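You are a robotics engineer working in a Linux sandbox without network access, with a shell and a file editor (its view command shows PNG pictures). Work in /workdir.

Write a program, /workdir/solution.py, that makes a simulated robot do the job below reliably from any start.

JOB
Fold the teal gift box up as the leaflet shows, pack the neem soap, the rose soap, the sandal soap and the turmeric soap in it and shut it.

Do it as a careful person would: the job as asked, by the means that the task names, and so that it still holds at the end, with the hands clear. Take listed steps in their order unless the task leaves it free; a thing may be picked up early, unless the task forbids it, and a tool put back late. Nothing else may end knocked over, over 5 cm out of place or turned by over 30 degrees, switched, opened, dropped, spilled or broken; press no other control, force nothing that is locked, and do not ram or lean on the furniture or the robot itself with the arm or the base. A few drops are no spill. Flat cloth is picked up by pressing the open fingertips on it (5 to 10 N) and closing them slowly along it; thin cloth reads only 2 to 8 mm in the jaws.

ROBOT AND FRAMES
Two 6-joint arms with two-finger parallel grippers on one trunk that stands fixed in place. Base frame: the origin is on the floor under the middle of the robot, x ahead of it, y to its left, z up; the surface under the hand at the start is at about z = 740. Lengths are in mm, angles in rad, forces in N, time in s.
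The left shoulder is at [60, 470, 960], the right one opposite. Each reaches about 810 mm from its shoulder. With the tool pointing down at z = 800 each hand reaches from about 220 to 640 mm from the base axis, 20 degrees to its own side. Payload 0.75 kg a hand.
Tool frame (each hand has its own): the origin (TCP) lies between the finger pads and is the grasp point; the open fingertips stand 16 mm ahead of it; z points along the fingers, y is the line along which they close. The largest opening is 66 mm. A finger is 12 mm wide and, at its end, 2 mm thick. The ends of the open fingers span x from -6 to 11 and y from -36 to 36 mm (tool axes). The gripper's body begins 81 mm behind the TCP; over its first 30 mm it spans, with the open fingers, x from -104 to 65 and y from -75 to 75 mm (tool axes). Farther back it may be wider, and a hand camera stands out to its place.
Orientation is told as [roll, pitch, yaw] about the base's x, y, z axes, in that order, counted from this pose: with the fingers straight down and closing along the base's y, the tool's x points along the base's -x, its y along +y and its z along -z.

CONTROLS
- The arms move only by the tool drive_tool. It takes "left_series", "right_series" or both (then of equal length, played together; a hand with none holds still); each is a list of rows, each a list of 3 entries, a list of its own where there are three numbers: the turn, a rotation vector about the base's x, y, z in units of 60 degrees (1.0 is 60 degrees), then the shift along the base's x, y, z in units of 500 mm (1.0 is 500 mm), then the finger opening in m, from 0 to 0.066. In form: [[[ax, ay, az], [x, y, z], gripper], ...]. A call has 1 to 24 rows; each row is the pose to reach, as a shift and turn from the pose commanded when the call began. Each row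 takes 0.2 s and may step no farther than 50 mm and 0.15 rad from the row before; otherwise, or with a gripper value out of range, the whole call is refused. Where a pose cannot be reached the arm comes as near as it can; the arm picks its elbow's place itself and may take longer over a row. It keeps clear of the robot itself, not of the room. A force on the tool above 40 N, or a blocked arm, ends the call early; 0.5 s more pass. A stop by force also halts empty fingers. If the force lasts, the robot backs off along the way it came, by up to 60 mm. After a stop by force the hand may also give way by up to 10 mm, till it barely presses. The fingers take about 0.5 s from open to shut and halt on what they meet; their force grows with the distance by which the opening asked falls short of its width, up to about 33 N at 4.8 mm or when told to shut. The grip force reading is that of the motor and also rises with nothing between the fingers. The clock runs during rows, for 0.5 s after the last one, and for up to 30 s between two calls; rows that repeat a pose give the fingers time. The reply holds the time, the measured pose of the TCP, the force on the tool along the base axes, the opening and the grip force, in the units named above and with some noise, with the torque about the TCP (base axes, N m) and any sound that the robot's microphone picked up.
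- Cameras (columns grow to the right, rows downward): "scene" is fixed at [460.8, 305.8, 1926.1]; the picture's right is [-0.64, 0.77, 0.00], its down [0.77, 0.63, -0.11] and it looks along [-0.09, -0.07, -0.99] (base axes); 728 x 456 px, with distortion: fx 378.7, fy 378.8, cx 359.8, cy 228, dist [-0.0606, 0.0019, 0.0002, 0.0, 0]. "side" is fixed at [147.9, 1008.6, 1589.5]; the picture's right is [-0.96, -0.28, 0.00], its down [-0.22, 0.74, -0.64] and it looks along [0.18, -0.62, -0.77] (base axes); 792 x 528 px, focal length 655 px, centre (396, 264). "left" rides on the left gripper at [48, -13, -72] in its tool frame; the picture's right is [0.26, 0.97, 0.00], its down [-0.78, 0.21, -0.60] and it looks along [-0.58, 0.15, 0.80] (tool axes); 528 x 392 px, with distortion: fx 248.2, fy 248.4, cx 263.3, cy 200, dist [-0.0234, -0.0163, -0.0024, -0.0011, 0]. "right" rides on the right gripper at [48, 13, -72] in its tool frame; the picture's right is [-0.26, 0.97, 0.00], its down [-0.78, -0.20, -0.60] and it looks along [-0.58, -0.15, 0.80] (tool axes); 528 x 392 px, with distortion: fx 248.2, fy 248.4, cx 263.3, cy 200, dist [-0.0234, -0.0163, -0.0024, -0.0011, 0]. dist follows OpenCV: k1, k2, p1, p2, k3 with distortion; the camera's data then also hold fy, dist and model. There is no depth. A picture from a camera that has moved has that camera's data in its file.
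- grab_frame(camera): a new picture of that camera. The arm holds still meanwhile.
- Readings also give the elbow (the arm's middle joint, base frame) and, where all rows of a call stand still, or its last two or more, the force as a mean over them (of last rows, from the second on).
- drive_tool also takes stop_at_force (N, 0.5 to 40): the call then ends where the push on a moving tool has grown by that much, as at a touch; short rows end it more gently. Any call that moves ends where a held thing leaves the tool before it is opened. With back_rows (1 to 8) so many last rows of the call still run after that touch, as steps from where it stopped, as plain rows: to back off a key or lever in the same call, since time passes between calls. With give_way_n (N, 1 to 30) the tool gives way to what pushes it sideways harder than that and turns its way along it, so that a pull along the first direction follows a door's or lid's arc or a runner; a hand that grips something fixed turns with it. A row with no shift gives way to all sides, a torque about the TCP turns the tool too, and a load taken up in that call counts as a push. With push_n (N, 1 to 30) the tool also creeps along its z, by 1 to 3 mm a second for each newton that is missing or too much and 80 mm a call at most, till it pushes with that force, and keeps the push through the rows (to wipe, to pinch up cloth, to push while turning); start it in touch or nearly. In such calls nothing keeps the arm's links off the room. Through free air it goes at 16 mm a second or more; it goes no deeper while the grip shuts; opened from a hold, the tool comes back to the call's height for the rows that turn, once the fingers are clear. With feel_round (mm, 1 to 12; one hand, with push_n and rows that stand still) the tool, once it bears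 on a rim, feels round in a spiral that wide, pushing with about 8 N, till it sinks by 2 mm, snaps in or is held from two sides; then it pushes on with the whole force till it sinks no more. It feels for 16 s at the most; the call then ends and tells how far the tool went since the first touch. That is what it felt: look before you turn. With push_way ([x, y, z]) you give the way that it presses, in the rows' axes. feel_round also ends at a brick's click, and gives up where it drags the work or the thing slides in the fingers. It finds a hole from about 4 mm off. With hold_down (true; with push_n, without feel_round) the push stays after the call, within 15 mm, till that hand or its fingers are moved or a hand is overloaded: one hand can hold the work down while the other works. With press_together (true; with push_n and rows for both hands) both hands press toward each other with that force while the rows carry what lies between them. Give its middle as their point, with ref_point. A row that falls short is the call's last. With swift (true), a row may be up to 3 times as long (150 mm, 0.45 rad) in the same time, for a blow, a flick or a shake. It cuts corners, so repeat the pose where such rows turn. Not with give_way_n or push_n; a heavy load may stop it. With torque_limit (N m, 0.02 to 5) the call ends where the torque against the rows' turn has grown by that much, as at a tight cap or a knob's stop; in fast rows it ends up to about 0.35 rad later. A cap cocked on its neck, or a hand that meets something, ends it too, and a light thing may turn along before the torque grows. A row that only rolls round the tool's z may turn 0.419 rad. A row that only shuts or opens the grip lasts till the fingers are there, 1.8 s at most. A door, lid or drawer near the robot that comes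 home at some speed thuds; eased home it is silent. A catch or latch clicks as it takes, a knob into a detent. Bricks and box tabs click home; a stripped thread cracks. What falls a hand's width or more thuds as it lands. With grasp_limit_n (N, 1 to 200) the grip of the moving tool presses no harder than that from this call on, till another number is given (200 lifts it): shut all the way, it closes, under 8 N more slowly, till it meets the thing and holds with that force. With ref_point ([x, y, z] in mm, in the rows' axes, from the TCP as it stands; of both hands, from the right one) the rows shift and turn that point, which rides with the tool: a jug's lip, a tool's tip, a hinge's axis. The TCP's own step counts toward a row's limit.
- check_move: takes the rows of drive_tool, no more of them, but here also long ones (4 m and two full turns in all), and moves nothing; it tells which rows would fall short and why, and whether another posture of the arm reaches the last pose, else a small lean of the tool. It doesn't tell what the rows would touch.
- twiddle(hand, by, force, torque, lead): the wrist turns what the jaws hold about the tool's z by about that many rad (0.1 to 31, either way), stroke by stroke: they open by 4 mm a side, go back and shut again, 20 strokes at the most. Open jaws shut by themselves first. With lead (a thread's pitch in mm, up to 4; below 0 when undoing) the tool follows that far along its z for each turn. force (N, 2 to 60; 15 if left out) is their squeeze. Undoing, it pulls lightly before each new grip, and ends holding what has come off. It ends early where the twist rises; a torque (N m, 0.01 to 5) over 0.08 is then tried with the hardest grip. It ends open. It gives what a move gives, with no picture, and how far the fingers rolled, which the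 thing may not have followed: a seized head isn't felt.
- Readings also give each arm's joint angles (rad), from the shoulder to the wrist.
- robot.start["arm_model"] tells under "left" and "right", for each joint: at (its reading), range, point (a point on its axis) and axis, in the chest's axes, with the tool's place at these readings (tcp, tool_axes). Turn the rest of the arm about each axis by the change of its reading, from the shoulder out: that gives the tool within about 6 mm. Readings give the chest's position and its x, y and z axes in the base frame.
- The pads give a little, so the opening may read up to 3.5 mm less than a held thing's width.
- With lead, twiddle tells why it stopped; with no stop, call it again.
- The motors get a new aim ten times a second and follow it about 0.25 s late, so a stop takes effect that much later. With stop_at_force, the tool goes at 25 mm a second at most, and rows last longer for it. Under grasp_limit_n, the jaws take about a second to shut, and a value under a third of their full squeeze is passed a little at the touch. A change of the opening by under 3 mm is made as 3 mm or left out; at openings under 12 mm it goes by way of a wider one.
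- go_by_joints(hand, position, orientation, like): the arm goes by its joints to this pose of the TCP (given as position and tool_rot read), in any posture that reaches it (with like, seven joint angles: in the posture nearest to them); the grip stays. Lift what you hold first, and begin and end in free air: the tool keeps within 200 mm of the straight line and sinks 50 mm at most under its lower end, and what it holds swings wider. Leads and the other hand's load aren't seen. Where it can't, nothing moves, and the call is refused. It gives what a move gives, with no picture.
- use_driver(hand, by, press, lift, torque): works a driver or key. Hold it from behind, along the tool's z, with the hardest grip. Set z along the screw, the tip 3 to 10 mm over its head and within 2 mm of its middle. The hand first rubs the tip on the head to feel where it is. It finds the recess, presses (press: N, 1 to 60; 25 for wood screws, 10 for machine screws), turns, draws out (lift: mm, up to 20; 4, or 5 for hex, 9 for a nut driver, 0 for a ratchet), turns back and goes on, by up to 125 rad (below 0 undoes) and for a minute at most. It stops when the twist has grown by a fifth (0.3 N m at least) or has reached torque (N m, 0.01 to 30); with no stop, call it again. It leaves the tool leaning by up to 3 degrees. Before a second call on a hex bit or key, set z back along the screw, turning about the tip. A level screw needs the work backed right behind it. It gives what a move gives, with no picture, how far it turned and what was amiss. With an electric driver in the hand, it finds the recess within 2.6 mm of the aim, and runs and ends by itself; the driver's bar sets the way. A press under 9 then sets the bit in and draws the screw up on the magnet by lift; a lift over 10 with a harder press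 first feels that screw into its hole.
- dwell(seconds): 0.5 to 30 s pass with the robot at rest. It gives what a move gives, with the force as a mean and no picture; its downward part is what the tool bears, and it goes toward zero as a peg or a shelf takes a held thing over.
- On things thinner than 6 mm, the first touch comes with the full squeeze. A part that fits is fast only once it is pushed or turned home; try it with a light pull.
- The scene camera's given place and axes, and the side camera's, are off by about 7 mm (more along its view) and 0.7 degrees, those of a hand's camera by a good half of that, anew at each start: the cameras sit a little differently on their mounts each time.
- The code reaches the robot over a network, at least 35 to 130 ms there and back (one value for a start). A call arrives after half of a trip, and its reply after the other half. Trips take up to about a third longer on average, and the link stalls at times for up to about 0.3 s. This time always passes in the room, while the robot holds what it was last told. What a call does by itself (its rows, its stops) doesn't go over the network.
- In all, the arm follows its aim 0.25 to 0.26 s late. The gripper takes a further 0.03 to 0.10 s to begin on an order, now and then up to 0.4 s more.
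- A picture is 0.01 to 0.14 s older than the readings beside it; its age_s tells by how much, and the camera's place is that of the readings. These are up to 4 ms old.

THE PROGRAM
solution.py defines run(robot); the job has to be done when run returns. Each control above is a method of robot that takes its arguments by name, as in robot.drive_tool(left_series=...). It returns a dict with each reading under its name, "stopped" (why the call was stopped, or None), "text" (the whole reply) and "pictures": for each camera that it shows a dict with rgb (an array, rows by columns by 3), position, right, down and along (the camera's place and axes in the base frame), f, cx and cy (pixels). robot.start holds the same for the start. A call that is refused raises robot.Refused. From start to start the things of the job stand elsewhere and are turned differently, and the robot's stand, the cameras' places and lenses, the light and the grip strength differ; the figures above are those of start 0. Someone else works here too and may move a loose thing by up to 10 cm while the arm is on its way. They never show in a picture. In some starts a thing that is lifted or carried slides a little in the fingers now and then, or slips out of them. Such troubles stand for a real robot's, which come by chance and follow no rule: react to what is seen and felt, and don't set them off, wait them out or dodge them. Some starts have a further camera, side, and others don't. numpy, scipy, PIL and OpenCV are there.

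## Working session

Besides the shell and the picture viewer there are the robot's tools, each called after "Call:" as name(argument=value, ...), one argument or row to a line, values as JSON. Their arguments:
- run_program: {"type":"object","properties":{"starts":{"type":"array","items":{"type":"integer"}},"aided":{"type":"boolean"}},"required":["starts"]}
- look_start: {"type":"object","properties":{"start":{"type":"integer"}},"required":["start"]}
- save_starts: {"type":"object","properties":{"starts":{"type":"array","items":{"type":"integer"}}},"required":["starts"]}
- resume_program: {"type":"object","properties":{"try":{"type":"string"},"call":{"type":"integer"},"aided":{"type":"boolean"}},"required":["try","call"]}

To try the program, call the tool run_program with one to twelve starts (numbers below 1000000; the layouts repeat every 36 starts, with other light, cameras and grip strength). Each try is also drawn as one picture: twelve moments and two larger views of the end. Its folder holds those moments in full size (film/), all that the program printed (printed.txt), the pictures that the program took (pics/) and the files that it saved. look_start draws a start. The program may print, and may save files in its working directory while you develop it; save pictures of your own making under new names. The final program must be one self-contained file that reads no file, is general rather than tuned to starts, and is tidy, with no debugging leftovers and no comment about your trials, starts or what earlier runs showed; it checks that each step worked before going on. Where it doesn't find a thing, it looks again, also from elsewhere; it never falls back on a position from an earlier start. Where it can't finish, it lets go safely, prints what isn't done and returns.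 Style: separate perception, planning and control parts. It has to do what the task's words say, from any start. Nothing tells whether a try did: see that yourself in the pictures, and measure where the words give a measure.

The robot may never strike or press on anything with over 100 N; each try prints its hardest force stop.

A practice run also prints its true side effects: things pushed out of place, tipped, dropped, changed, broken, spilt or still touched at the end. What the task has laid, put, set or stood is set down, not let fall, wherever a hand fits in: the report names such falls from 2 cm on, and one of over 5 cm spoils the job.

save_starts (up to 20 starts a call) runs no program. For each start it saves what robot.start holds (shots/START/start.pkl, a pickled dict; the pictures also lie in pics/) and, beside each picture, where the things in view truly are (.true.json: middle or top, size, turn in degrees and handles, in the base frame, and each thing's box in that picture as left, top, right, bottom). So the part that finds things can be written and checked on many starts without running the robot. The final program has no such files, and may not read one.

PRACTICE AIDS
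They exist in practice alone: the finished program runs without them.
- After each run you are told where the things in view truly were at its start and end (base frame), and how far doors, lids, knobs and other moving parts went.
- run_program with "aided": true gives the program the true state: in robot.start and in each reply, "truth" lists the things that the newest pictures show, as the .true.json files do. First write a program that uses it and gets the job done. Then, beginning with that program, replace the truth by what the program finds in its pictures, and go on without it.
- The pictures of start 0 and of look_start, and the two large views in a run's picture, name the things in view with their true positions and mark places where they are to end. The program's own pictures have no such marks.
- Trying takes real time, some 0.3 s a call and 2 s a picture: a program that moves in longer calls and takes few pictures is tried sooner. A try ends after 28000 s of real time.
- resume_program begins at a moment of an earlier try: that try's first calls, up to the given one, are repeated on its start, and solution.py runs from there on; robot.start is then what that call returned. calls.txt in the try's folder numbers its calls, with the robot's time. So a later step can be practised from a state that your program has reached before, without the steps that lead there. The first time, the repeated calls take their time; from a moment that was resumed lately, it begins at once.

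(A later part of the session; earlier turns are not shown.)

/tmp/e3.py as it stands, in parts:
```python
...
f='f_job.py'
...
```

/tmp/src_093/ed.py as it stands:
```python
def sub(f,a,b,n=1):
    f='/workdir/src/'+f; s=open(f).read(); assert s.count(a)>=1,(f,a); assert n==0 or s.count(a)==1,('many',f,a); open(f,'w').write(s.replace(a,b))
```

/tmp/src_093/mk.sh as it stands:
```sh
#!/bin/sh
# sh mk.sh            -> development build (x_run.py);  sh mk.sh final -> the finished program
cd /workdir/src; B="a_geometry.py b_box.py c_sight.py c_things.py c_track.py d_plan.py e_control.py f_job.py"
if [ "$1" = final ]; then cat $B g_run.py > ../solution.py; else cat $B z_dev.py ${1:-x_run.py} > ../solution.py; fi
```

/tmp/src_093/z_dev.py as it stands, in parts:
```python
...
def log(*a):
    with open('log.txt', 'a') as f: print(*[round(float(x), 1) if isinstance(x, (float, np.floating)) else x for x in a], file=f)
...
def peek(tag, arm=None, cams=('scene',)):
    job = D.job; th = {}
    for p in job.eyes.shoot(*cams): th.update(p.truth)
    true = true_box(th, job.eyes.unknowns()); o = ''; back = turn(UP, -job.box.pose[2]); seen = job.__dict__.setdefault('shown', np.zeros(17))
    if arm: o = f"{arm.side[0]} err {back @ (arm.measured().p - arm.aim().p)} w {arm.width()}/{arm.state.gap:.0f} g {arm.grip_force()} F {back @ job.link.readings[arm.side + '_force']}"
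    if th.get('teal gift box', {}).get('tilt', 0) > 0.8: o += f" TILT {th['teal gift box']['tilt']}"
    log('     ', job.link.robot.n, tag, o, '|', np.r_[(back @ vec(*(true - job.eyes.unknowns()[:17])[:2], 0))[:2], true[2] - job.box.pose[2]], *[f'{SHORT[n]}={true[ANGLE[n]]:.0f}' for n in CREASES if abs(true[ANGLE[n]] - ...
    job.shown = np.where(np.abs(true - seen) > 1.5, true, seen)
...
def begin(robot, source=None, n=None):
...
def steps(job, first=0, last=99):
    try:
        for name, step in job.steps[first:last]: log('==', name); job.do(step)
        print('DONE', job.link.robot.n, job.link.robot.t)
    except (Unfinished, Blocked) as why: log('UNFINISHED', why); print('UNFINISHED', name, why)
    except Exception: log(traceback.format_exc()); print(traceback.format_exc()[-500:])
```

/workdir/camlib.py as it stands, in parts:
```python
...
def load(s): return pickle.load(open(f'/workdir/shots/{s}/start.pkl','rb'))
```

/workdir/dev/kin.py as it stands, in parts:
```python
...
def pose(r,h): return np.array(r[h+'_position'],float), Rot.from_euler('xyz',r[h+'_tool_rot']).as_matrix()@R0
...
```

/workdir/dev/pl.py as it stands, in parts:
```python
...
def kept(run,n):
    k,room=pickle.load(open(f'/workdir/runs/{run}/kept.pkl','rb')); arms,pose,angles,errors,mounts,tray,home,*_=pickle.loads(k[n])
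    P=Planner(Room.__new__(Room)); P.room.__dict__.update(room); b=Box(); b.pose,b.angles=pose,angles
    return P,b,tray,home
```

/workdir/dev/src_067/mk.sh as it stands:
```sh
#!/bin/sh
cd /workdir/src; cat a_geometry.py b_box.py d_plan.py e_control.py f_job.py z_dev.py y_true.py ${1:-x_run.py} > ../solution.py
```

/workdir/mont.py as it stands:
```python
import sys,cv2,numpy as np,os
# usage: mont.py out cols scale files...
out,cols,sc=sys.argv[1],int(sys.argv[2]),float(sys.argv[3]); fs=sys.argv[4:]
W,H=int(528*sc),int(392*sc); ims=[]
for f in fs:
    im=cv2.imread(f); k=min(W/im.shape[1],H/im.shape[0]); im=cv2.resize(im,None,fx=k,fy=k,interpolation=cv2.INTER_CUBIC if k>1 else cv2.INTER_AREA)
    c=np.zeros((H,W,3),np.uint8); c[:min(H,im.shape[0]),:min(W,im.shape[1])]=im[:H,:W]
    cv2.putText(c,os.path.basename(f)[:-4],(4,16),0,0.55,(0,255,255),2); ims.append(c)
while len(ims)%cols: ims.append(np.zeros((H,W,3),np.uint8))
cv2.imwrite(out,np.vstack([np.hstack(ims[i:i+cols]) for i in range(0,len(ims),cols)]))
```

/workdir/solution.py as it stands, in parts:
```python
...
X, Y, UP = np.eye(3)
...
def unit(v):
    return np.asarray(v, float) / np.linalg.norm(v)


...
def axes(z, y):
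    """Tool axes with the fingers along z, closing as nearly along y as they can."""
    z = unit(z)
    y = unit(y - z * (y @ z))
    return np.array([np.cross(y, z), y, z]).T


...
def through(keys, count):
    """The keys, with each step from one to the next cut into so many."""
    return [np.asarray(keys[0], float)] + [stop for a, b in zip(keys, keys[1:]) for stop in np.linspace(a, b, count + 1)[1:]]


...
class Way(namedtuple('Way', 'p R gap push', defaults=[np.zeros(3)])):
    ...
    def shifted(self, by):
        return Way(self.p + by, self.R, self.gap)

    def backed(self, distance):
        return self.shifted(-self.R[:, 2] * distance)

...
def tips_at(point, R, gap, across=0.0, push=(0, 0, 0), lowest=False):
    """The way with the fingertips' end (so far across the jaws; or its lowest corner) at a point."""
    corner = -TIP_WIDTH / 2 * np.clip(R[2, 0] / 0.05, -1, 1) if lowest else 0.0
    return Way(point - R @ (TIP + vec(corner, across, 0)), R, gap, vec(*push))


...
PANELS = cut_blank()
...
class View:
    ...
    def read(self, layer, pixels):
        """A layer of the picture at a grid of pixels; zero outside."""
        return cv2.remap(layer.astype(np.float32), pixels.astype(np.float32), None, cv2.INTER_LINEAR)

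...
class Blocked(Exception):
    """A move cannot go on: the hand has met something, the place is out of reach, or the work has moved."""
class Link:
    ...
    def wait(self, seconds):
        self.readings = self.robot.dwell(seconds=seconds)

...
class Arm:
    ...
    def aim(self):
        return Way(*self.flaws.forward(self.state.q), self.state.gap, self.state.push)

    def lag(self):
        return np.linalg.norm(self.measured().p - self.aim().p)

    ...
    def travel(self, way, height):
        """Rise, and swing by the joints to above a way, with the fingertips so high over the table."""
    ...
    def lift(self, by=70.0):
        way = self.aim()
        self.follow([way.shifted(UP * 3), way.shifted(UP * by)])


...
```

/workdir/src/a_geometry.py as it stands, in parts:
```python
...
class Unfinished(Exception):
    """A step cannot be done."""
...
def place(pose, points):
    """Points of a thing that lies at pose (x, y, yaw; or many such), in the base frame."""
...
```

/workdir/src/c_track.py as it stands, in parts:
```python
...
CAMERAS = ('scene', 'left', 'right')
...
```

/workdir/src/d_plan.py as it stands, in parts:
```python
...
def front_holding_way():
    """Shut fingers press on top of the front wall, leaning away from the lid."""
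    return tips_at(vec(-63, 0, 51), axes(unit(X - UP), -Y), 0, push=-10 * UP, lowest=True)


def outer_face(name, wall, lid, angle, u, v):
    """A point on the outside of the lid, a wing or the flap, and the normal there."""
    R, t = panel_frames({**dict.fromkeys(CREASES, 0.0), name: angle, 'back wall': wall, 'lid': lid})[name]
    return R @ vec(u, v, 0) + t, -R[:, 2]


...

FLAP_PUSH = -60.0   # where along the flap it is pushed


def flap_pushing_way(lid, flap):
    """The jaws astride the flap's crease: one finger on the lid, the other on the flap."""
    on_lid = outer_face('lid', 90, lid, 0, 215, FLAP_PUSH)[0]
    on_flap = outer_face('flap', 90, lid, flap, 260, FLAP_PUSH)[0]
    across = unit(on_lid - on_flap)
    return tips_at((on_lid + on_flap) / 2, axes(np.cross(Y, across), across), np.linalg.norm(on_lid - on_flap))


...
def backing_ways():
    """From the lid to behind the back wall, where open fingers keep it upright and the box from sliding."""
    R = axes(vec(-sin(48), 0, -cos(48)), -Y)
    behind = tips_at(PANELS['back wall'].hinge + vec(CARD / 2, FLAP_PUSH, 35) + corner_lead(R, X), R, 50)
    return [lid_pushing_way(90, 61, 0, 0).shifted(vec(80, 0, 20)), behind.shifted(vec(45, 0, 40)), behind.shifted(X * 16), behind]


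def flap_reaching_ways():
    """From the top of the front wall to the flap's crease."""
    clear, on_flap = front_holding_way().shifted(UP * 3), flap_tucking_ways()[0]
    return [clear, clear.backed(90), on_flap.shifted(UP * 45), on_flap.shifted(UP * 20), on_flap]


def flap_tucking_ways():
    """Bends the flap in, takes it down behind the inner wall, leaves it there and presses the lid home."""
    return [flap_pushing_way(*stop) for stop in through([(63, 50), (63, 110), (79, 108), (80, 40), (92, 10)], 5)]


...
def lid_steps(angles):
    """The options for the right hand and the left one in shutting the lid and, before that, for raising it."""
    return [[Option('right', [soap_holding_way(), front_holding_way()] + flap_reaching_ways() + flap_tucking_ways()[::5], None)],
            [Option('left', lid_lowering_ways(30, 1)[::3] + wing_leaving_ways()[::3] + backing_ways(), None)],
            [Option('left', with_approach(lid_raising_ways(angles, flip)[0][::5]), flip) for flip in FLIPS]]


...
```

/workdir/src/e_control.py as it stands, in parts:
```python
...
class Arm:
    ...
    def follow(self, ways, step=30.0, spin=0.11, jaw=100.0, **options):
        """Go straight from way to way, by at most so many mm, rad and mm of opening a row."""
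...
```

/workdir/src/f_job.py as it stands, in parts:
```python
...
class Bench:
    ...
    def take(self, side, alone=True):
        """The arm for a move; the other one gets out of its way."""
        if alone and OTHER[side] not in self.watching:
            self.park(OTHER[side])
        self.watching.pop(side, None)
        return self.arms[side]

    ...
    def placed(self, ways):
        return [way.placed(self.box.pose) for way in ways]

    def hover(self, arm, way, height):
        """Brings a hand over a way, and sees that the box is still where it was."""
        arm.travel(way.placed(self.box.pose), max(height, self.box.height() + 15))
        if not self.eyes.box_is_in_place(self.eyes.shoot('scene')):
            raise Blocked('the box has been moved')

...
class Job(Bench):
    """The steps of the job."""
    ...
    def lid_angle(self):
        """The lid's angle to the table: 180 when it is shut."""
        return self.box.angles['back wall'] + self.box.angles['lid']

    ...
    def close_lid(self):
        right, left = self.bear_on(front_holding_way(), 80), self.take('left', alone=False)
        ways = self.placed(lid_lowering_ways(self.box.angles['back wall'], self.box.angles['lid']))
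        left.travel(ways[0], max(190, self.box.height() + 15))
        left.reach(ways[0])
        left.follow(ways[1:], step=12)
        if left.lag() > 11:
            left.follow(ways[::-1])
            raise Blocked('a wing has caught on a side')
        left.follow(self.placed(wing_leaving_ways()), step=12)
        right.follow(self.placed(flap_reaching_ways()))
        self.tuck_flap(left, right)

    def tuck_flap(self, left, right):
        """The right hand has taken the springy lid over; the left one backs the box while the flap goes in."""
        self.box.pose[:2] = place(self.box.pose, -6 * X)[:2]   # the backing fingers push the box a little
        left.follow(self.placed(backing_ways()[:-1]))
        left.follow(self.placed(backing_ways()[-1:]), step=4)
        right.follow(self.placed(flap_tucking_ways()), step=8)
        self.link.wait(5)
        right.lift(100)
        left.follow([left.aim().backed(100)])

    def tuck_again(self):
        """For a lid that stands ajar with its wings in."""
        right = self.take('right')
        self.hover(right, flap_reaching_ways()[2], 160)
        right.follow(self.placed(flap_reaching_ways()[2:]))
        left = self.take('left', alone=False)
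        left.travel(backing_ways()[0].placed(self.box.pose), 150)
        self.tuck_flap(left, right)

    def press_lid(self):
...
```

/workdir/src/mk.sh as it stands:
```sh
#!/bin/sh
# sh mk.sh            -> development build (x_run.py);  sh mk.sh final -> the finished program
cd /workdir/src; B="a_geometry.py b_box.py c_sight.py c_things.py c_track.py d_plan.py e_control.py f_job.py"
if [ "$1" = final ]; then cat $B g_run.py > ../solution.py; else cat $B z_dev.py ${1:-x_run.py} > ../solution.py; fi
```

```bash
cd /workdir; for r in 3 5 9 14 20 21 23 24 26; do echo "=== $r"; awk '/== shutting/{f=1} /== putting/{f=0} f' runs/096_start$r/log.txt | grep -v pinch| cut -c1-130; done; cat dev/pic.py
```

```text
=== 3
== shutting the lid
  raise_lid
672 t1443 look [342 -26  72] e [-0.5  1.2 -0. ] 361/4  fw=82(89) wt=61(93) bw=30 l=2(0) f=50(50) lfe=83(90) rfe=82(90) 2.4s
  close_lid
  tuck_flap
697 t1512 look [339 -36  71] e [-1.1  0.3  0.2] 296/0  fw=83(89) wt=61(94) bw=84 l=93(93) f=90(87) lfe=83(90) lw=90 rfe=82(90) rw=
  press_lid
710 t1539 look [339 -36  71] e [-0.3  1.5  0.3] 346/1  fw=84(89) wt=61(94) iw=79(86) bw=84 l=93(93) f=90(87) lfe=83(90) lw=90 rfe=
=== 5
== shutting the lid
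  carry [360.  20.  95.]
614 t1276 look [356  19  94] e [-2.9  2.  -0.3] 348/4  fw=84(89) wt=85(91) rfe=83(90) 1.0s
  raise_lid
636 t1323 look [357  19  94] e [-2.6  1.4 -0.1] 344/9  wt=85(91) bw=29 l=4(0) f=50(50) rfe=83(90) 2.4s
  close_lid
  tuck_flap
661 t1390 look [361  11  94] e [-2.3  0.9  0. ] 273/5  wt=85(92) bw=86 l=88(93) f=86(87) lfe=83(90) lw=90 rfe=83(90) rw=90 3.6s
  press_lid
673 t1413 look [361  11  95] e [-1.9  0.5  0.4] 326/4  wt=85(93) bw=84 l=90(93) f=90(86) lfe=83(90) lw=90 rfe=83(90) rw=90 3.3s
=== 9
== shutting the lid
  carry [360.  20.  95.]
652 t1337 look [356  18  94] e [-1.4  1.9 -0.3] 396/4  fw=84(89) wt=75(91) iw=80(88) rfe=83(90) 1.2s
  raise_lid
674 t1385 look [356  18  94] e [-1.3  1.8 -0.2] 357/7  fw=84(89) wt=74(91) iw=79(88) bw=28 l=4(0) f=48(50) rfe=83(90) 2.4s
  close_lid
  tuck_flap
699 t1453 look [357   8  94] e [-1.7  0.9 -0. ] 359/5  wt=74(92) iw=79(87) bw=87 l=88 f=90(87) lfe=84(90) lw=90 rfe=83(90) rw=90(9
  press_lid
711 t1476 look [357   8  94] e [-2.1  0.3 -0.2] 325/3  wt=73(92) iw=79(87) bw=84 l=90 f=90(87) lfe=83(90) lw=90 rfe=83(90) rw=90(9
=== 14
== shutting the lid
  raise_lid
634 t1340 look [342 -14  72] e [-1.5  1.1  0. ] 340/4  wt=79(89) bw=26 l=7(0) f=46(48) lfe=85(90) rfe=83(90) 2.3s
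  close_lid
  tuck_flap
659 t1410 look [340 -22  71] e [-1.8  0.9 -0.1] 240/0  wt=79(90) bw=89 l=90(93) f=90(86) lfe=85(90) lw=90 rfe=83(90) rw=90(92) 3.8
  press_lid
673 t1438 look [339 -23  70] e [-1.7  1.5  0. ] 337/2  wt=79(92) bw=88 l=87(93) f=90(85) lfe=85(90) lw=90 rfe=83(90) rw=90(92) 3.3
=== 20
== shutting the lid
  carry [400. -20.  95.]
614 t1307 look [399 -19  94] e [-1.9  2.7  0.1] 377/3  fw=84(89) iw=80(88) lfe=85(90) rfe=83(90) 1.2s
  raise_lid
636 t1356 look [399 -19  94] e [-1.8  1.5  0.2] 332/3  fw=83(89) wt=87(92) iw=80(88) bw=29 l=2(0) f=52(50) lfe=84(90) rfe=83(90) 2
  close_lid
  tuck_flap
661 t1424 look [401 -29  93] e [-2.6  1.   0.2] 199/2  fw=87(89) iw=80(87) bw=85 l=59(62) f=43(41) lfe=85(90) lw=90 rfe=83(90) rw=
  tuck_again
  tuck_flap
677 t1466 look [406 -40  93] e [-1.4  1.6  0.2] 292/0  iw=80(87) bw=87 l=88(92) f=91(88) lw=90 rfe=84(90) rw=90(90) 3.5s
  press_lid
688 t1487 look [406 -40  93] e [-1.4  1.   0.2] 335/0  wt=87(93) iw=80(87) bw=87 l=88(93) f=92(86) lw=90 rfe=84(90) rw=90(90) 3.1s
=== 21
== shutting the lid
  raise_lid
627 t1306 look [340 -16  71] e [-0.9  0.3  0.4] 346/1  wt=65(86) iw=86(93) bw=31 l=6(11) f=49(48) lfe=84(90) rfe=83(90) 3.0s
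  close_lid
  tuck_flap
651 t1375 look [338 -26  69] e [-1.1 -0.1 -0. ] 306/0  wt=64(86) iw=86(93) bw=87 l=88(93) f=90(87) lw=90 rfe=83(90) rbe=77(89) rw=
  press_lid
665 t1401 look [337 -25  69] e [-1.9  0.6 -0. ] 302/0  wt=64(88) iw=86(93) bw=86 l=91(93) f=90(85) lw=90 rfe=83(90) rbe=77(89) rw=
=== 23
== shutting the lid
  raise_lid
700 t1424 look [345  -9  72] e [-1.8  1.5 -0.3] 337/6  fw=82(89) wt=73(91) bw=23 l=11(0) f=48(53) lfe=83(90) rfe=80(90) 2.3s
  close_lid
  tuck_flap
725 t1494 look [342 -18  71] e [-1.8  1.2 -0.1] 268/2  fw=83(89) wt=72(91) bw=86 l=91(93) f=84(87) lfe=83(90) lw=90 rfe=80(90) rw=
  press_lid
738 t1519 look [342 -19  71] e [-1.5  0.5 -0.2] 315/0  fw=83(89) wt=71(91) bw=84 l=93(93) f=90(86) ls=88 lfe=83(90) lw=90 rfe=80(9
=== 24
== shutting the lid
  raise_lid
632 t1322 look [335 -36  74] e [-1.8  1.2 -0.4] 356/8  fw=84(89) wt=80(91) bw=26 l=7(0) f=40(42) rfe=82(90) 2.5s
  close_lid
  tuck_flap
657 t1390 look [333 -47  73] e [-1.1  0.3  0.4] 315/2  fw=84(89) wt=80(91) bw=83 l=94(93) f=90(86) lw=90 rfe=82(90) rw=90(91) 4.4s
  press_lid
670 t1415 look [333 -47  73] e [-0.5  0.1  0.4] 334/2  fw=84(89) wt=79(93) bw=83 l=94(93) f=90(85) lw=90 rfe=82(90) rw=90(91) 3.4s
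=== 26
== shutting the lid
  carry [360.  20.  90.]
610 t1258 look [356  17  89] e [-2.6  1.9  0. ] 376/1  fw=84(89) wt=83(93) rfe=84(90) 0.9s
  raise_lid
632 t1305 look [356  18  89] e [-2.4  2.  -0.4] 303/3  fw=83(89) wt=83(93) bw=30 l=1(0) f=57(51) rfe=84(90) 2.3s
  close_lid
  tuck_flap
657 t1372 look [357  11  88] e [-2.7  1.4 -0.2] 344/0  wt=83(93) bw=89 l=86(92) f=88(88) lw=90 rfe=84(90) rw=90(90) 3.5s
  press_lid
669 t1396 look [357  10  88] e [-3.2  0.5 -0.6] 296/1  wt=83(94) bw=85 l=89(93) f=90(86) lw=90 rfe=84(90) rw=90(89) 3.2s
import sys,glob,os,subprocess
# usage: pic.py RUN cols scale call call ... -> /tmp/m.png
run=sys.argv[1]
grabs=[int(l.split()[0]) for l in open(f'/workdir/runs/{run}/calls.txt') if 'grab_frame' in l]
fs=sorted([f for f in glob.glob(f'/workdir/runs/{run}/pics/*.png') if '/000_' not in f],key=lambda f:int(os.path.basename(f).split('_')[0]))
m=dict(zip(grabs[::-1],fs[::-1])) if len(fs)<len(grabs) and not os.environ.get('FRONT') else dict(zip(grabs,fs))
sel=[m[min(m,key=lambda k:abs(k-int(c)))] for c in sys.argv[4:]]; print(sel)
subprocess.run(['python3','/workdir/mont.py','/tmp/m.png',sys.argv[2],sys.argv[3],*sel])
```

```bash
cd /workdir/src; cat >> z_dev.py <<'EOF'
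def resumed(robot, *cases):
    """Begins at the one of the cases (run, call) whose time fits."""
    def when(run, n): return [float(l.split()[1]) for l in open(f'/workdir/runs/{run}/calls.txt') if l.split()[0] == str(n)][0]
    run, n = min(cases, key=lambda c: abs(when(*c) - robot.start.get('time', 0)) if 'time' in robot.start else 0)
    log('resumed', run, n); return begin(robot, run, n)
EOF
sed -n '663,667p' ../runs/096_start25/calls.txt | cut -c1-150; grep -n "start" ../src/z_dev.py | head; python3 - <<'EOF'
import pickle
for r in (18,20,25,27):
    k,_=pickle.load(open(f'/workdir/runs/096_start{r}/kept.pkl','rb')); print(r,[n for n in k if n>600])
EOF
```

```text
663 1417.2 s grab_frame
664 1417.4 s grab_frame
665 1417.6 s grab_frame
666 1425.4 s drive_tool
667 1429.8 s drive_tool
12:    def __init__(s, robot): s.robot, s.n, s.start, s.t, s.Refused = robot, 0, robot.start, 0, robot.Refused
120:    if source and 'pictures' not in robot.start or source and len(robot.start['pictures']) < 3: robot.start['pictures'] = pickle.load(open('/workdir/shots/0/start.pkl', 'rb'))['pictures']
137:    run, n = min(cases, key=lambda c: abs(when(*c) - robot.start.get('time', 0)) if 'time' in robot.start else 0)
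18 [608, 619, 641, 666, 682, 698, 714, 730, 746, 761, 777]
20 [601, 614, 636, 661, 677, 688, 699, 708]
25 [601, 616, 632, 643, 665, 690, 706, 722, 738, 750, 762, 774, 786]
27 [606, 625, 641, 657, 670, 692, 719, 744, 755, 768, 778]
```

```bash
cd /workdir; python3 dev/pic.py 096_start25 3 0.9 688 689 690; cp /tmp/m.png /tmp/m1.png; python3 dev/pic.py 096_start27 3 0.9 717 718 719 742 743 744; python3 mont.py /tmp/mm.png 1 0.8 /tmp/m1.png /tmp/m.png
```

```text
['/workdir/runs/096_start25/pics/717_scene.png', '/workdir/runs/096_start25/pics/718_left.png', '/workdir/runs/096_start25/pics/719_right.png']
['/workdir/runs/096_start27/pics/748_scene.png', '/workdir/runs/096_start27/pics/749_left.png', '/workdir/runs/096_start27/pics/750_right.png', '/workdir/runs/096_start27/pics/773_scene.png', '/workdir/runs/096_start27/pics/774_left.png', '/workdir/runs/096_start27/pics/775_right.png']
```

View /tmp/mm.png

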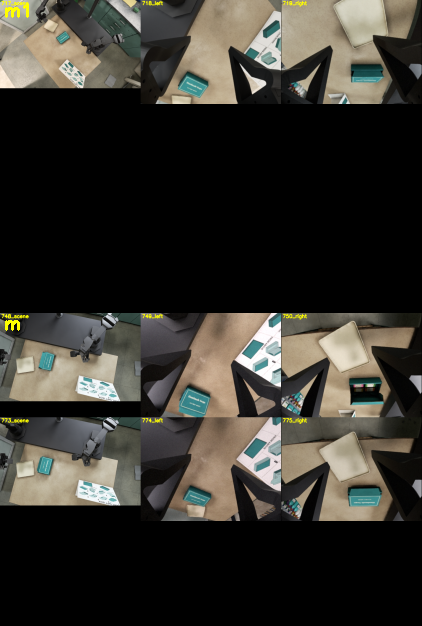

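```bash
cd /workdir/src; cat > x_lid.py <<'EOF'
def tuck_flap(self, left, right):
    peek('taken', right, CAMERAS)
    self.box.pose[:2] = place(self.box.pose, -6 * X)[:2]
    left.follow(self.placed(backing_ways()[:-1])); peek('left off', right)
    left.follow(self.placed(backing_ways()[-1:]), step=4); peek('backed', left, CAMERAS)
    ways = self.placed(flap_tucking_ways())
    cuts = (0, 3, 5, 6, 8, 9, 11, 16, 21)
    for a, b in zip(cuts, cuts[1:]):
        right.follow(ways[a:b], step=8); peek(f'tuck{b}', right, CAMERAS)
    raise Unfinished('enough')
Job.tuck_flap = tuck_flap
def run(robot):
    job = resumed(robot, ('096_start25', 665), ('096_start27', 692), ('096_start18', 641))
    steps(job, 6, 7)
EOF
sh mk.sh x_lid.py; grep -n "^6[0-9][0-9] " ../runs/096_start27/calls.txt | grep "^692" ; grep  "^641 " ../runs/096_start18/calls.txt
```

```text
692:692 1454.1 s grab_frame
641 1324.6 s grab_frame
```

Call:
resume_program(
  try="096_start25",
  call=665,
  aided=true,
)

```text
start 25: the program ran to its end; ended at 1476 s after 54 calls; force stops 0; side effects: soap dish was pushed out of place; gift box back is still touched; gift box lid is still touched; picture: runs/097_start25/film.png
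truly, at the start (base frame, mm): teal gift box middle [324.0, 86.0, 741.0], turned -86.0 degrees; neem soap middle [350.0, -369.0, 754.0], turned 112.0 degrees; teal gift box inside top [326.0, 86.0, 743.0], turned -86.0 degrees; rose soap middle [430.0, -342.0, 754.0], turned 107.0 degrees; sandal soap middle [316.0, -271.0, 754.0], turned 105.0 degrees; turmeric soap middle [395.0, -243.0, 754.0], turned 111.0 degrees; teal gift box right side middle [332.0, -39.0, 741.0], turned to 0.0 degrees (shut 90.0, open 0.0); teal gift box right front ear middle [240.0, -45.0, 741.0], turned to -0.0 degrees (shut 90.0, open 0.0); teal gift box front wall middle [234.0, 81.0, 741.0], turned to -0.0 degrees (shut 90.0, open 0.0); teal gift box wall top middle [206.0, 79.0, 741.0], turned to -0.0 degrees (shut 90.0, open 0.0); teal gift box inner wall middle [180.0, 77.0, 741.0], turned to -0.0 degrees (shut 90.0, open 0.0); teal gift box right back ear middle [422.0, -33.0, 741.0], turned to 0.0 degrees (shut 90.0, open 0.0); teal gift box back wall middle [415.0, 92.0, 741.0], turned to -0.0 degrees (shut 90.0, open 0.0); guest soap tray middle [373.0, -306.0, 747.0], turned 19.0 degrees; teal gift box left side middle [317.0, 212.0, 741.0], turned to 0.0 degrees (shut 90.0, open 0.0); teal gift box left front ear middle [224.0, 206.0, 741.0], turned to -0.0 degrees (shut 90.0, open 0.0)
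truly, at the end (base frame, mm): teal gift box middle [394.0, -22.0, 741.0], turned -2.0 degrees; neem soap middle [352.0, -36.0, 753.0], turned 177.0 degrees; teal gift box inside top [394.0, -21.0, 743.0], turned -2.0 degrees; rose soap middle [435.0, -43.0, 753.0], turned -3.0 degrees; sandal soap middle [352.0, 16.0, 753.0], turned 176.0 degrees; turmeric soap middle [436.0, 10.0, 753.0], turned 178.0 degrees; teal gift box right back ear middle [471.0, 38.0, 766.0], turned to 89.5 degrees (shut 90.0, open 0.0); teal gift box right front ear middle [464.0, -89.0, 766.0], turned to 89.6 degrees (shut 90.0, open 0.0); teal gift box back wall middle [396.0, 45.0, 766.0], turned to 88.4 degrees (shut 90.0, open 0.0); teal gift box wall top middle [391.0, -86.0, 790.0], turned to 90.2 degrees (shut 90.0, open 0.0); teal gift box lid flap middle [391.0, -78.0, 772.0], turned to 89.1 degrees (shut 90.0, open 0.0); teal gift box right lid wing middle [490.0, -23.0, 773.0], turned to 92.1 degrees (shut 90.0, open 0.0); teal gift box inner wall middle [391.0, -82.0, 766.0], turned to 88.9 degrees (shut 90.0, open 0.0); teal gift box right side middle [495.0, -26.0, 766.0], turned to 89.3 degrees (shut 90.0, open 0.0); teal gift box front wall middle [391.0, -89.0, 766.0], turned to 89.4 degrees (shut 90.0, open 0.0); teal gift box lid middle [394.0, -16.0, 791.0], turned to 90.6 degrees (shut 90.0, open 0.0)
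truly, parts that move: teal gift box right side turns from 90 (shut) to 0 (open) degrees: 0 at the start, 0 to 140.5 on the way, 89.3 at the end; teal gift box right front ear turns from 90 (shut) to 0 (open) degrees: -0 at the start, -12.4 to 148.8 on the way, 89.6 at the end; teal gift box front wall turns from 90 (shut) to 0 (open) degrees: -0 at the start, -2.2 to 90.6 on the way, 89.4 at the end; teal gift box wall top turns from 90 (shut) to 0 (open) degrees: -0 at the start, -0.1 to 110 on the way, 90.2 at the end; teal gift box inner wall turns from 90 (shut) to 0 (open) degrees: -0 at the start, -2.9 to 108.9 on the way, 88.9 at the end; teal gift box right back ear turns from 90 (shut) to 0 (open) degrees: 0 at the start, -12.4 to 148.8 on the way, 89.5 at the end; teal gift box back wall turns from 90 (shut) to 0 (open) degrees: -0 at the start, -1.6 to 90.5 on the way, 88.4 at the end; teal gift box left side turns from 90 (shut) to 0 (open) degrees: 0 at the start, 0 to 144.9 on the way, 89.3 at the end
UNFINISHED shutting the lid enough
```

Call:
resume_program(
  try="096_start27",
  call=692,
  aided=true,
)

```text
start 27: the program ran to its end; ended at 1510 s after 54 calls; force stops 0; side effects: soap dish was pushed out of place; gift box back is still touched; gift box lid is still touched; picture: runs/098_start27/film.png
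truly, at the start (base frame, mm): teal gift box middle [310.0, 192.0, 741.0], turned -85.0 degrees; neem soap middle [394.0, -195.0, 754.0], turned 115.0 degrees; teal gift box inside top [312.0, 192.0, 743.0], turned -85.0 degrees; rose soap middle [472.0, -163.0, 754.0], turned 110.0 degrees; sandal soap middle [355.0, -98.0, 754.0], turned 108.0 degrees; turmeric soap middle [433.0, -67.0, 754.0], turned 114.0 degrees; guest soap tray middle [413.0, -131.0, 747.0], turned 22.0 degrees; teal gift box right side middle [322.0, 66.0, 741.0], turned to 0.0 degrees (shut 90.0, open 0.0); teal gift box right back ear middle [412.0, 75.0, 741.0], turned to 0.0 degrees (shut 90.0, open 0.0); teal gift box back wall middle [400.0, 200.0, 741.0], turned to -0.0 degrees (shut 90.0, open 0.0); teal gift box right front ear middle [230.0, 58.0, 741.0], turned to -0.0 degrees (shut 90.0, open 0.0); teal gift box front wall middle [220.0, 183.0, 741.0], turned to -0.0 degrees (shut 90.0, open 0.0); teal gift box wall top middle [192.0, 180.0, 741.0], turned to -0.0 degrees (shut 90.0, open 0.0); teal gift box inner wall middle [166.0, 178.0, 741.0], turned to -0.0 degrees (shut 90.0, open 0.0); teal gift box right lid wing middle [499.0, 94.0, 741.0], turned to 0.0 degrees (shut 90.0, open 0.0); teal gift box lid middle [485.0, 208.0, 741.0], turned to -0.0 degrees (shut 90.0, open 0.0)
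truly, at the end (base frame, mm): teal gift box middle [387.0, -22.0, 741.0], turned 0.0 degrees; neem soap middle [345.0, -37.0, 753.0], turned -180.0 degrees; teal gift box inside top [387.0, -20.0, 743.0], turned 0.0 degrees; rose soap middle [430.0, -39.0, 753.0], turned 0.0 degrees; sandal soap middle [344.0, 13.0, 753.0], turned 180.0 degrees; turmeric soap middle [428.0, 15.0, 753.0], turned 176.0 degrees; teal gift box right back ear middle [461.0, 41.0, 765.0], turned to 89.4 degrees (shut 90.0, open 0.0); teal gift box right front ear middle [459.0, -86.0, 765.0], turned to 89.6 degrees (shut 90.0, open 0.0); teal gift box back wall middle [387.0, 46.0, 766.0], turned to 87.3 degrees (shut 90.0, open 0.0); teal gift box wall top middle [387.0, -86.0, 789.0], turned to 91.9 degrees (shut 90.0, open 0.0); teal gift box right lid wing middle [484.0, -18.0, 773.0], turned to 91.1 degrees (shut 90.0, open 0.0); teal gift box lid flap middle [387.0, -77.0, 772.0], turned to 87.8 degrees (shut 90.0, open 0.0); teal gift box right side middle [488.0, -22.0, 766.0], turned to 90.4 degrees (shut 90.0, open 0.0); teal gift box inner wall middle [387.0, -82.0, 766.0], turned to 87.3 degrees (shut 90.0, open 0.0); teal gift box front wall middle [387.0, -89.0, 766.0], turned to 89.4 degrees (shut 90.0, open 0.0); teal gift box lid middle [387.0, -15.0, 791.0], turned to 91.6 degrees (shut 90.0, open 0.0)
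truly, parts that move: teal gift box right side turns from 90 (shut) to 0 (open) degrees: 0 at the start, 0 to 148.3 on the way, 90.4 at the end; teal gift box right back ear turns from 90 (shut) to 0 (open) degrees: 0 at the start, -34.7 to 150.1 on the way, 89.4 at the end; teal gift box back wall turns from 90 (shut) to 0 (open) degrees: -0 at the start, -1.4 to 90.5 on the way, 87.3 at the end; teal gift box right front ear turns from 90 (shut) to 0 (open) degrees: -0 at the start, -34.7 to 147.5 on the way, 89.6 at the end; teal gift box front wall turns from 90 (shut) to 0 (open) degrees: -0 at the start, -3.9 to 90.6 on the way, 89.4 at the end; teal gift box wall top turns from 90 (shut) to 0 (open) degrees: -0 at the start, -0.1 to 108.1 on the way, 91.9 at the end; teal gift box inner wall turns from 90 (shut) to 0 (open) degrees: -0 at the start, -2.6 to 110.1 on the way, 87.3 at the end; teal gift box right lid wing turns from 90 (shut) to 0 (open) degrees: 0 at the start, 0 to 158.2 on the way, 91.1 at the end
UNFINISHED shutting the lid enough
```

```bash
cd /workdir; for r in runs/09[78]_*; do echo $r; cat $r/log.txt | cut -c1-170; done
```

```text
runs/097_start25
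resumed 096_start25 665
== shutting the lid
  close_lid
      681 taken r err [ 1. -0.  3.] w 42.2/42 g 0.5 F [-7.  5.  4.] | [-1. -2.  1.] fw=89 wt=90 l=62 f=55 ls=89 lfe=90 lbe=90 lw=87 rs=89 rfe=90 rw=92
      683 left off r err [ 1. -0.  1.] w 42.2/42 g 0.7 F [-12.  10.   3.] | [ 5. -2.  1.] bw=90 rbe=90
      687 backed l err [ 4. -3.  0.] w 49.8/50 g 0.0 F [13. 14.  7.] | [ 2. -3. -0.] f=60
      691 tuck3 r err [-2. -1. -0.] w 37.6/38 g 0.7 F [ 17. -20.   0.] | [ 0. -3. -0.] l=66 f=63
      695 tuck5 r err [-5. -3. -1.] w 31.9/32 g 2.1 F [ 10. -16.  -0.] | [-1. -4.  1.] f=83
      699 tuck6 r err [-6. -4. -1.] w 28.9/28 g 1.8 F [  8. -16.  -2.] | [-1. -4.  1.] l=68 f=93
      703 tuck8 r err [-5. -4.  1.] w 28.9/28 g 1.8 F [  6. -14.  -1.] | [-1. -4.  1.] l=73
      707 tuck9 r err [-5. -6.  4.] w 28.5/28 g 0.6 F [-2. -3.  8.] | [-1. -4.  1.]
      711 tuck11 r err [-4. -7.  3.] w 28.9/29 g 2.4 F [-0. -5.  5.] | [-1. -4.  1.] iw=89 l=79 f=96
      715 tuck16 r err [ 0. -1.  2.] w 41.8/43 g 0.1 F [-16.  18.   1.] | [-3. -4. -1.] bw=88 l=81
      719 tuck21 r err [ 1. -1.  5.] w 44.8/45 g 0.0 F [-16.  17.   3.] | [-3. -4. -1.] l=91 f=89
UNFINISHED enough
runs/098_start27
resumed 096_start27 692
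== shutting the lid
  close_lid
      708 taken r err [ 0. -3.  4.] w 42.5/42 g 0.8 F [ 3. -2.  7.] | [-6. -1.  1.] fw=89 wt=92 l=60 f=57 ls=89 lfe=90 lbe=90 lw=87 rs=90 rfe=90 rw=92
      710 left off r err [ 0. -3.  3.] w 42.4/42 g 0.4 F [-1.  1.  6.] | [-0. -1.  1.] bw=90 rbe=90
      714 backed l err [ 0. -5.  1.] w 49.6/50 g 0.2 F [12. 13.  6.] | [-1. -1.  1.] f=59
      718 tuck3 r err [-3. -3. -6.] w 38.0/38 g 1.2 F [ 18. -20.  -1.] | [-3. -1.  0.] l=68 f=64
      722 tuck5 r err [-4. -4. -3.] w 32.4/32 g 2.4 F [ 11. -17.  -1.] | [-2. -2.  1.] f=85
      726 tuck6 r err [-5. -5. -3.] w 29.2/28 g 2.0 F [  8. -14.  -1.] | [-2. -3.  1.] iw=87 bw=88 l=70 f=94
      730 tuck8 r err [-4. -5. -3.] w 28.9/28 g 1.6 F [  8. -16.  -3.] | [-2. -3.  1.] l=77
      734 tuck9 r err [-4. -5. -2.] w 28.9/28 g 1.7 F [-2. -3.  7.] | [-2. -3.  1.] l=79
      738 tuck11 r err [-4. -6. -1.] w 28.8/29 g 1.0 F [-1. -4.  6.] | [-2. -4.  1.] l=85 f=96
      742 tuck16 r err [ 2. -3.  1.] w 41.8/43 g 0.2 F [-16.  17.   1.] | [-5. -3. -1.] f=92
      746 tuck21 r err [ 1. -3.  4.] w 44.6/45 g 0.0 F [-18.  17.   3.] | [-5. -3. -1.] l=92 f=88
UNFINISHED enough
```

```bash
cd /workdir/src
PYTHONPATH=. python3 - <<'EOF'
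from ed import sub
sub('d_plan.py', '''def flap_pushing_way(lid, flap):
    """The jaws astride the flap's crease: one finger on the lid, the other on the flap."""
    on_lid = outer_face('lid', 90, lid, 0, 215, FLAP_PUSH)[0]
    on_flap = outer_face('flap', 90, lid, flap, 260, FLAP_PUSH)[0]
    across = unit(on_lid - on_flap)
    return tips_at((on_lid + on_flap) / 2, axes(np.cross(Y, across), across), np.linalg.norm(on_lid - on_flap))
''', '''def flap_pushing_way(lid, flap, far, force):
    """The jaws astride the flap's crease: one finger on the lid, the other so far out on the flap."""
    crease = PANELS['flap'].hinge[0]
    on_lid = outer_face('lid', 90, lid, 0, crease - max(far, 22), FLAP_PUSH)[0]
    on_flap = outer_face('flap', 90, lid, flap, crease + far, FLAP_PUSH)[0]
    across = unit(on_lid - on_flap)
    return tips_at((on_lid + on_flap) / 2, axes(np.cross(Y, across), across), np.linalg.norm(on_lid - on_flap), push=force * X)
''')
sub('d_plan.py', '''def flap_reaching_ways():
    """From the top of the front wall to the flap's crease."""
    clear, on_flap = front_holding_way().shifted(UP * 3), flap_tucking_ways()[0]
    return [clear, clear.backed(90), on_flap.shifted(UP * 45), on_flap.shifted(UP * 20), on_flap]


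def flap_tucking_ways():
    """Bends the flap in, takes it down behind the inner wall, leaves it there and presses the lid home."""
    return [flap_pushing_way(*stop) for stop in through([(63, 50), (63, 110), (79, 108), (80, 40), (92, 10)], 5)]
''', '''def flap_reaching_ways(lid=HANDED_OVER):
    """From the top of the front wall to the flap's crease."""
    clear, on_flap = front_holding_way().shifted(UP * 3), flap_tucking_ways(lid)[0][0]
    return [clear, clear.backed(90), on_flap.shifted(UP * 45), on_flap.shifted(UP * 20), on_flap]


def flap_tucking_ways(lid=HANDED_OVER):
    """Bends the flap well in and takes it down behind the inner wall; then leaves it there and presses the lid home."""
    keys = [(lid, 50, 30, 0), (0.6 * lid + 21, 118, 30, 3.5), (73, 118, 29, 3.5), (80, 100, 18, 2), (81, 40, 22, 0), (92, 10, 22, 0)]
    ways = [flap_pushing_way(*stop) for stop in through(keys, 5)]
    return ways[:16], ways[16:]
''')
sub('d_plan.py', '''FLAP_PUSH = -60.0   # where along the flap it is pushed
''', '''FLAP_PUSH = -60.0    # where along the flap it is pushed
HANDED_OVER = 63.0   # the lid's angle when the right hand takes it over from the left
''')
sub('d_plan.py', "flap_reaching_ways() + flap_tucking_ways()[::5], None)]", "flap_reaching_ways() + sum(flap_tucking_ways(), [])[::5], None)]")
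sub('f_job.py', '''        self.tuck_flap(left, right)

    def tuck_flap(self, left, right):''', '''        self.tuck_flap(left, right, HANDED_OVER)

    def tuck_flap(self, left, right, lid):''')
sub('f_job.py', '''        right.follow(self.placed(flap_tucking_ways()), step=8)
        self.link.wait(5)
''', '''        tucking, pressing = flap_tucking_ways(lid)
        right.follow(self.placed(tucking), step=8)
        if right.lag() > 11:
            raise Blocked('the flap has caught on the front wall')
        right.follow(self.placed(pressing), step=8)
        self.link.wait(5)
''')
sub('f_job.py', '''        right = self.take('right')
        self.hover(right, flap_reaching_ways()[2], 160)
        right.follow(self.placed(flap_reaching_ways()[2:]))
        left = self.take('left', alone=False)
        left.travel(backing_ways()[0].placed(self.box.pose), 150)
        self.tuck_flap(left, right)
''', '''        right, lid = self.take('right'), np.clip(self.lid_angle() - 90, HANDED_OVER, 72)
        self.hover(right, flap_reaching_ways(lid)[2], 160)
        right.follow(self.placed(flap_reaching_ways(lid)[2:]))
        left = self.take('left', alone=False)
        left.travel(backing_ways()[0].placed(self.box.pose), 150)
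        self.tuck_flap(left, right, lid)
''')
EOF
cat > x_lid.py <<'EOF'
def tuck_flap(self, left, right, lid):
    peek('taken', right, CAMERAS)
    self.box.pose[:2] = place(self.box.pose, -6 * X)[:2]
    left.follow(self.placed(backing_ways()[:-1]))
    left.follow(self.placed(backing_ways()[-1:]), step=4); peek('backed', left, CAMERAS)
    ways = self.placed(sum(flap_tucking_ways(lid), []))
    cuts = (0, 3, 5, 6, 8, 11, 16, 21, 26)
    for a, b in zip(cuts, cuts[1:]):
        right.follow(ways[a:b], step=8); peek(f'tuck{b}', right, CAMERAS)
    self.link.wait(5)
    right.lift(100)
    left.follow([left.aim().backed(100)])
Job.tuck_flap = tuck_flap
def run(robot):
    job = resumed(robot, ('096_start25', 665), ('096_start27', 692), ('096_start18', 641))
    steps(job, 6, 7)
EOF
sh mk.sh final; python3 - <<'EOF'
G={}; exec(open('/workdir/solution.py').read(),G)
import numpy as np
np.set_printoptions(precision=1,suppress=True,linewidth=200)
for lid in (63,72):
  for i,w in enumerate(sum(G['flap_tucking_ways'](lid),[])):
    if i%5==0 or lid==63 and i>10 and i<21:
        tip=w.p+w.R@G['TIP']; y=w.R[:,1]; z=w.R[:,2]; f=tip-y*w.gap/2
        print(i,'flap tip',f[[0,2]],'outer',(f-2.5*y)[[0,2]],(f-16*z-8*y)[[0,2]],'lid tip',(tip+y*w.gap/2)[[0,2]],'lean',round(np.degrees(np.arctan2(z[0],-z[2]))),'gap',round(w.gap))
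EOF
python3 mock.py 3 33; sh mk.sh x_lid.py
```

```text
0 flap tip [-71.4  94.9] outer [-73.9  94.9] [-78.9 111.1] lid tip [-15.9  92.9] lean -2 gap 56
5 flap tip [-42.   83.3] outer [-44.2  82.1] [-56.5  93.7] lid tip [-12.5  98.8] lean 28 gap 33
10 flap tip [-47.2  56.7] outer [-49.  55.] [-63.8  63.2] lid tip [-23.2  78.3] lean 42 gap 32
11 flap tip [-49.4  55.8] outer [-51.3  54.1] [-66.1  62.5] lid tip [-26.   76.6] lean 42 gap 31
12 flap tip [-51.5  55. ] outer [-53.4  53.4] [-68.1  61.8] lid tip [-28.7  74.9] lean 41 gap 30
13 flap tip [-53.3  54.2] outer [-55.2  52.6] [-69.8  61.1] lid tip [-31.5  73.1] lean 41 gap 29
14 flap tip [-54.9  53.5] outer [-56.9  52. ] [-71.   61.3] lid tip [-32.4  70.8] lean 38 gap 28
15 flap tip [-56.2  52.8] outer [-58.3  51.4] [-71.8  61.6] lid tip [-32.9  68.3] lean 34 gap 28
16 flap tip [-60.1  52.2] outer [-62.3  51. ] [-75.1  62.1] lid tip [-33.  68.] lean 30 gap 31
17 flap tip [-64.1  52.5] outer [-66.4  51.4] [-78.3  63.4] lid tip [-33.1  67.6] lean 26 gap 35
18 flap tip [-68.   53.7] outer [-70.3  52.8] [-81.3  65.7] lid tip [-33.1  67.3] lean 21 gap 37
19 flap tip [-71.6  55.7] outer [-74.  55.] [-83.8  68.8] lid tip [-33.2  66.9] lean 16 gap 40
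20 flap tip [-74.8  58.5] outer [-77.2  58. ] [-85.7  72.7] lid tip [-33.2  66.6] lean 11 gap 42
25 flap tip [-78.4  41.9] outer [-80.9  41.6] [-88.3  56.8] lid tip [-34.7  47.3] lean 7 gap 44
0 flap tip [-76.9  72.7] outer [-79.3  72.4] [-86.7  87.6] lid tip [-21.7  79.5] lean 7 gap 56
5 flap tip [-44.7  72.9] outer [-46.8  71.6] [-60.1  82. ] lid tip [-16.8  91.2] lean 33 gap 33
10 flap tip [-47.2  56.7] outer [-49.  55.] [-63.8  63.2] lid tip [-23.2  78.3] lean 42 gap 32
15 flap tip [-56.2  52.8] outer [-58.3  51.4] [-71.8  61.6] lid tip [-32.9  68.3] lean 34 gap 28
20 flap tip [-74.8  58.5] outer [-77.2  58. ] [-85.7  72.7] lid tip [-33.2  66.6] lean 11 gap 42
25 flap tip [-78.4  41.9] outer [-80.9  41.6] [-88.3  56.8] lid tip [-34.7  47.3] lean 7 gap 44
MOCK close close_lid right [384. -73. 849.] [12. 28.]
3 435 1122 head 1257 0.42 carry_soap T680,-200 s320,70,3 P B B c370,-50,30 P B B c350,0,90 T T c340,-60,95 P B B R c350,-10,112 P B B B c340,-10,72 P B P B T490,-240 R C p372,88,72 T560,-85 ok
MOCK close close_lid right [423. -16. 861.] [11. 99.]
MOCK close close_lid left [417. 110. 799.] [17. 41.]
33 454 1182 head 1247 0.34 close_lid T680,-200 s340,80,4 P B B c370,-50,30 P B B c350,0,90 T T c340,-60,95 P B B R c350,-10,112 P B B B c340,-10,72 P B P B c310,0,90 T460,-200 c360,20,95 R C p349,143,95 T375,-87 ok
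```

Call:
resume_program(
  try="096_start27",
  call=692,
  aided=true,
)

```text
start 27: the program ran to its end; ended at 1952 s after 364 calls; force stops 0; side effects: soap dish was pushed out of place; picture: runs/099_start27/film.png
truly, at the start (base frame, mm): teal gift box middle [310.0, 192.0, 741.0], turned -85.0 degrees; neem soap middle [394.0, -195.0, 754.0], turned 115.0 degrees; teal gift box inside top [312.0, 192.0, 743.0], turned -85.0 degrees; rose soap middle [472.0, -163.0, 754.0], turned 110.0 degrees; sandal soap middle [355.0, -98.0, 754.0], turned 108.0 degrees; turmeric soap middle [433.0, -67.0, 754.0], turned 114.0 degrees; guest soap tray middle [413.0, -131.0, 747.0], turned 22.0 degrees; teal gift box right side middle [322.0, 66.0, 741.0], turned to 0.0 degrees (shut 90.0, open 0.0); teal gift box right back ear middle [412.0, 75.0, 741.0], turned to 0.0 degrees (shut 90.0, open 0.0); teal gift box back wall middle [400.0, 200.0, 741.0], turned to -0.0 degrees (shut 90.0, open 0.0); teal gift box right front ear middle [230.0, 58.0, 741.0], turned to -0.0 degrees (shut 90.0, open 0.0); teal gift box front wall middle [220.0, 183.0, 741.0], turned to -0.0 degrees (shut 90.0, open 0.0); teal gift box wall top middle [192.0, 180.0, 741.0], turned to -0.0 degrees (shut 90.0, open 0.0); teal gift box inner wall middle [166.0, 178.0, 741.0], turned to -0.0 degrees (shut 90.0, open 0.0); teal gift box right lid wing middle [499.0, 94.0, 741.0], turned to 0.0 degrees (shut 90.0, open 0.0); teal gift box lid middle [485.0, 208.0, 741.0], turned to -0.0 degrees (shut 90.0, open 0.0)
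truly, at the end (base frame, mm): neem soap middle [349.0, -37.0, 753.0], turned 178.0 degrees; sandal soap middle [351.0, 9.0, 753.0], turned -177.0 degrees; guest soap tray middle [495.0, -324.0, 747.0], turned 13.0 degrees; teal gift box wall top middle [399.0, -95.0, 789.0], turned to 94.9 degrees (shut 90.0, open 0.0); teal gift box lid flap middle [399.0, -87.0, 786.0], turned to 91.5 degrees (shut 90.0, open 0.0); teal gift box front wall middle [399.0, -99.0, 766.0], turned to 89.4 degrees (shut 90.0, open 0.0); teal gift box inner wall middle [399.0, -92.0, 765.0], turned to 84.3 degrees (shut 90.0, open 0.0); teal gift box lid middle [398.0, -24.0, 797.0], turned to 85.9 degrees (shut 90.0, open 0.0); teal gift box right lid wing middle [495.0, -26.0, 780.0], turned to 88.3 degrees (shut 90.0, open 0.0); teal gift box right side middle [499.0, -29.0, 766.0], turned to 90.9 degrees (shut 90.0, open 0.0); teal gift box left lid wing middle [283.0, -29.0, 800.0], turned to -8.5 degrees (shut 90.0, open 0.0); teal gift box left side middle [296.0, -34.0, 766.0], turned to 89.7 degrees (shut 90.0, open 0.0)
truly, parts that move: teal gift box right side turns from 90 (shut) to 0 (open) degrees: 0 at the start, 0 to 91 on the way, 90.9 at the end; teal gift box right back ear turns from 90 (shut) to 0 (open) degrees: 0 at the start, 0 to 90.9 on the way, 89.4 at the end; teal gift box back wall turns from 90 (shut) to 0 (open) degrees: -0 at the start, -0 to 90.5 on the way, 86.7 at the end; teal gift box right front ear turns from 90 (shut) to 0 (open) degrees: -0 at the start, -0 to -0 on the way, -0 at the end; teal gift box front wall turns from 90 (shut) to 0 (open) degrees: -0 at the start, -0 to 89.5 on the way, 89.4 at the end; teal gift box wall top turns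 from 90 (shut) to 0 (open) degrees: -0 at the start, -0 to 94.9 on the way, 94.9 at the end; teal gift box inner wall turns from 90 (shut) to 0 (open) degrees: -0 at the start, -0 to 88.3 on the way, 84.3 at the end; teal gift box right lid wing turns from 90 (shut) to 0 (open) degrees: 0 at the start, 0 to 92.7 on the way, 88.3 at the end
DONE 1056 1951.6
```

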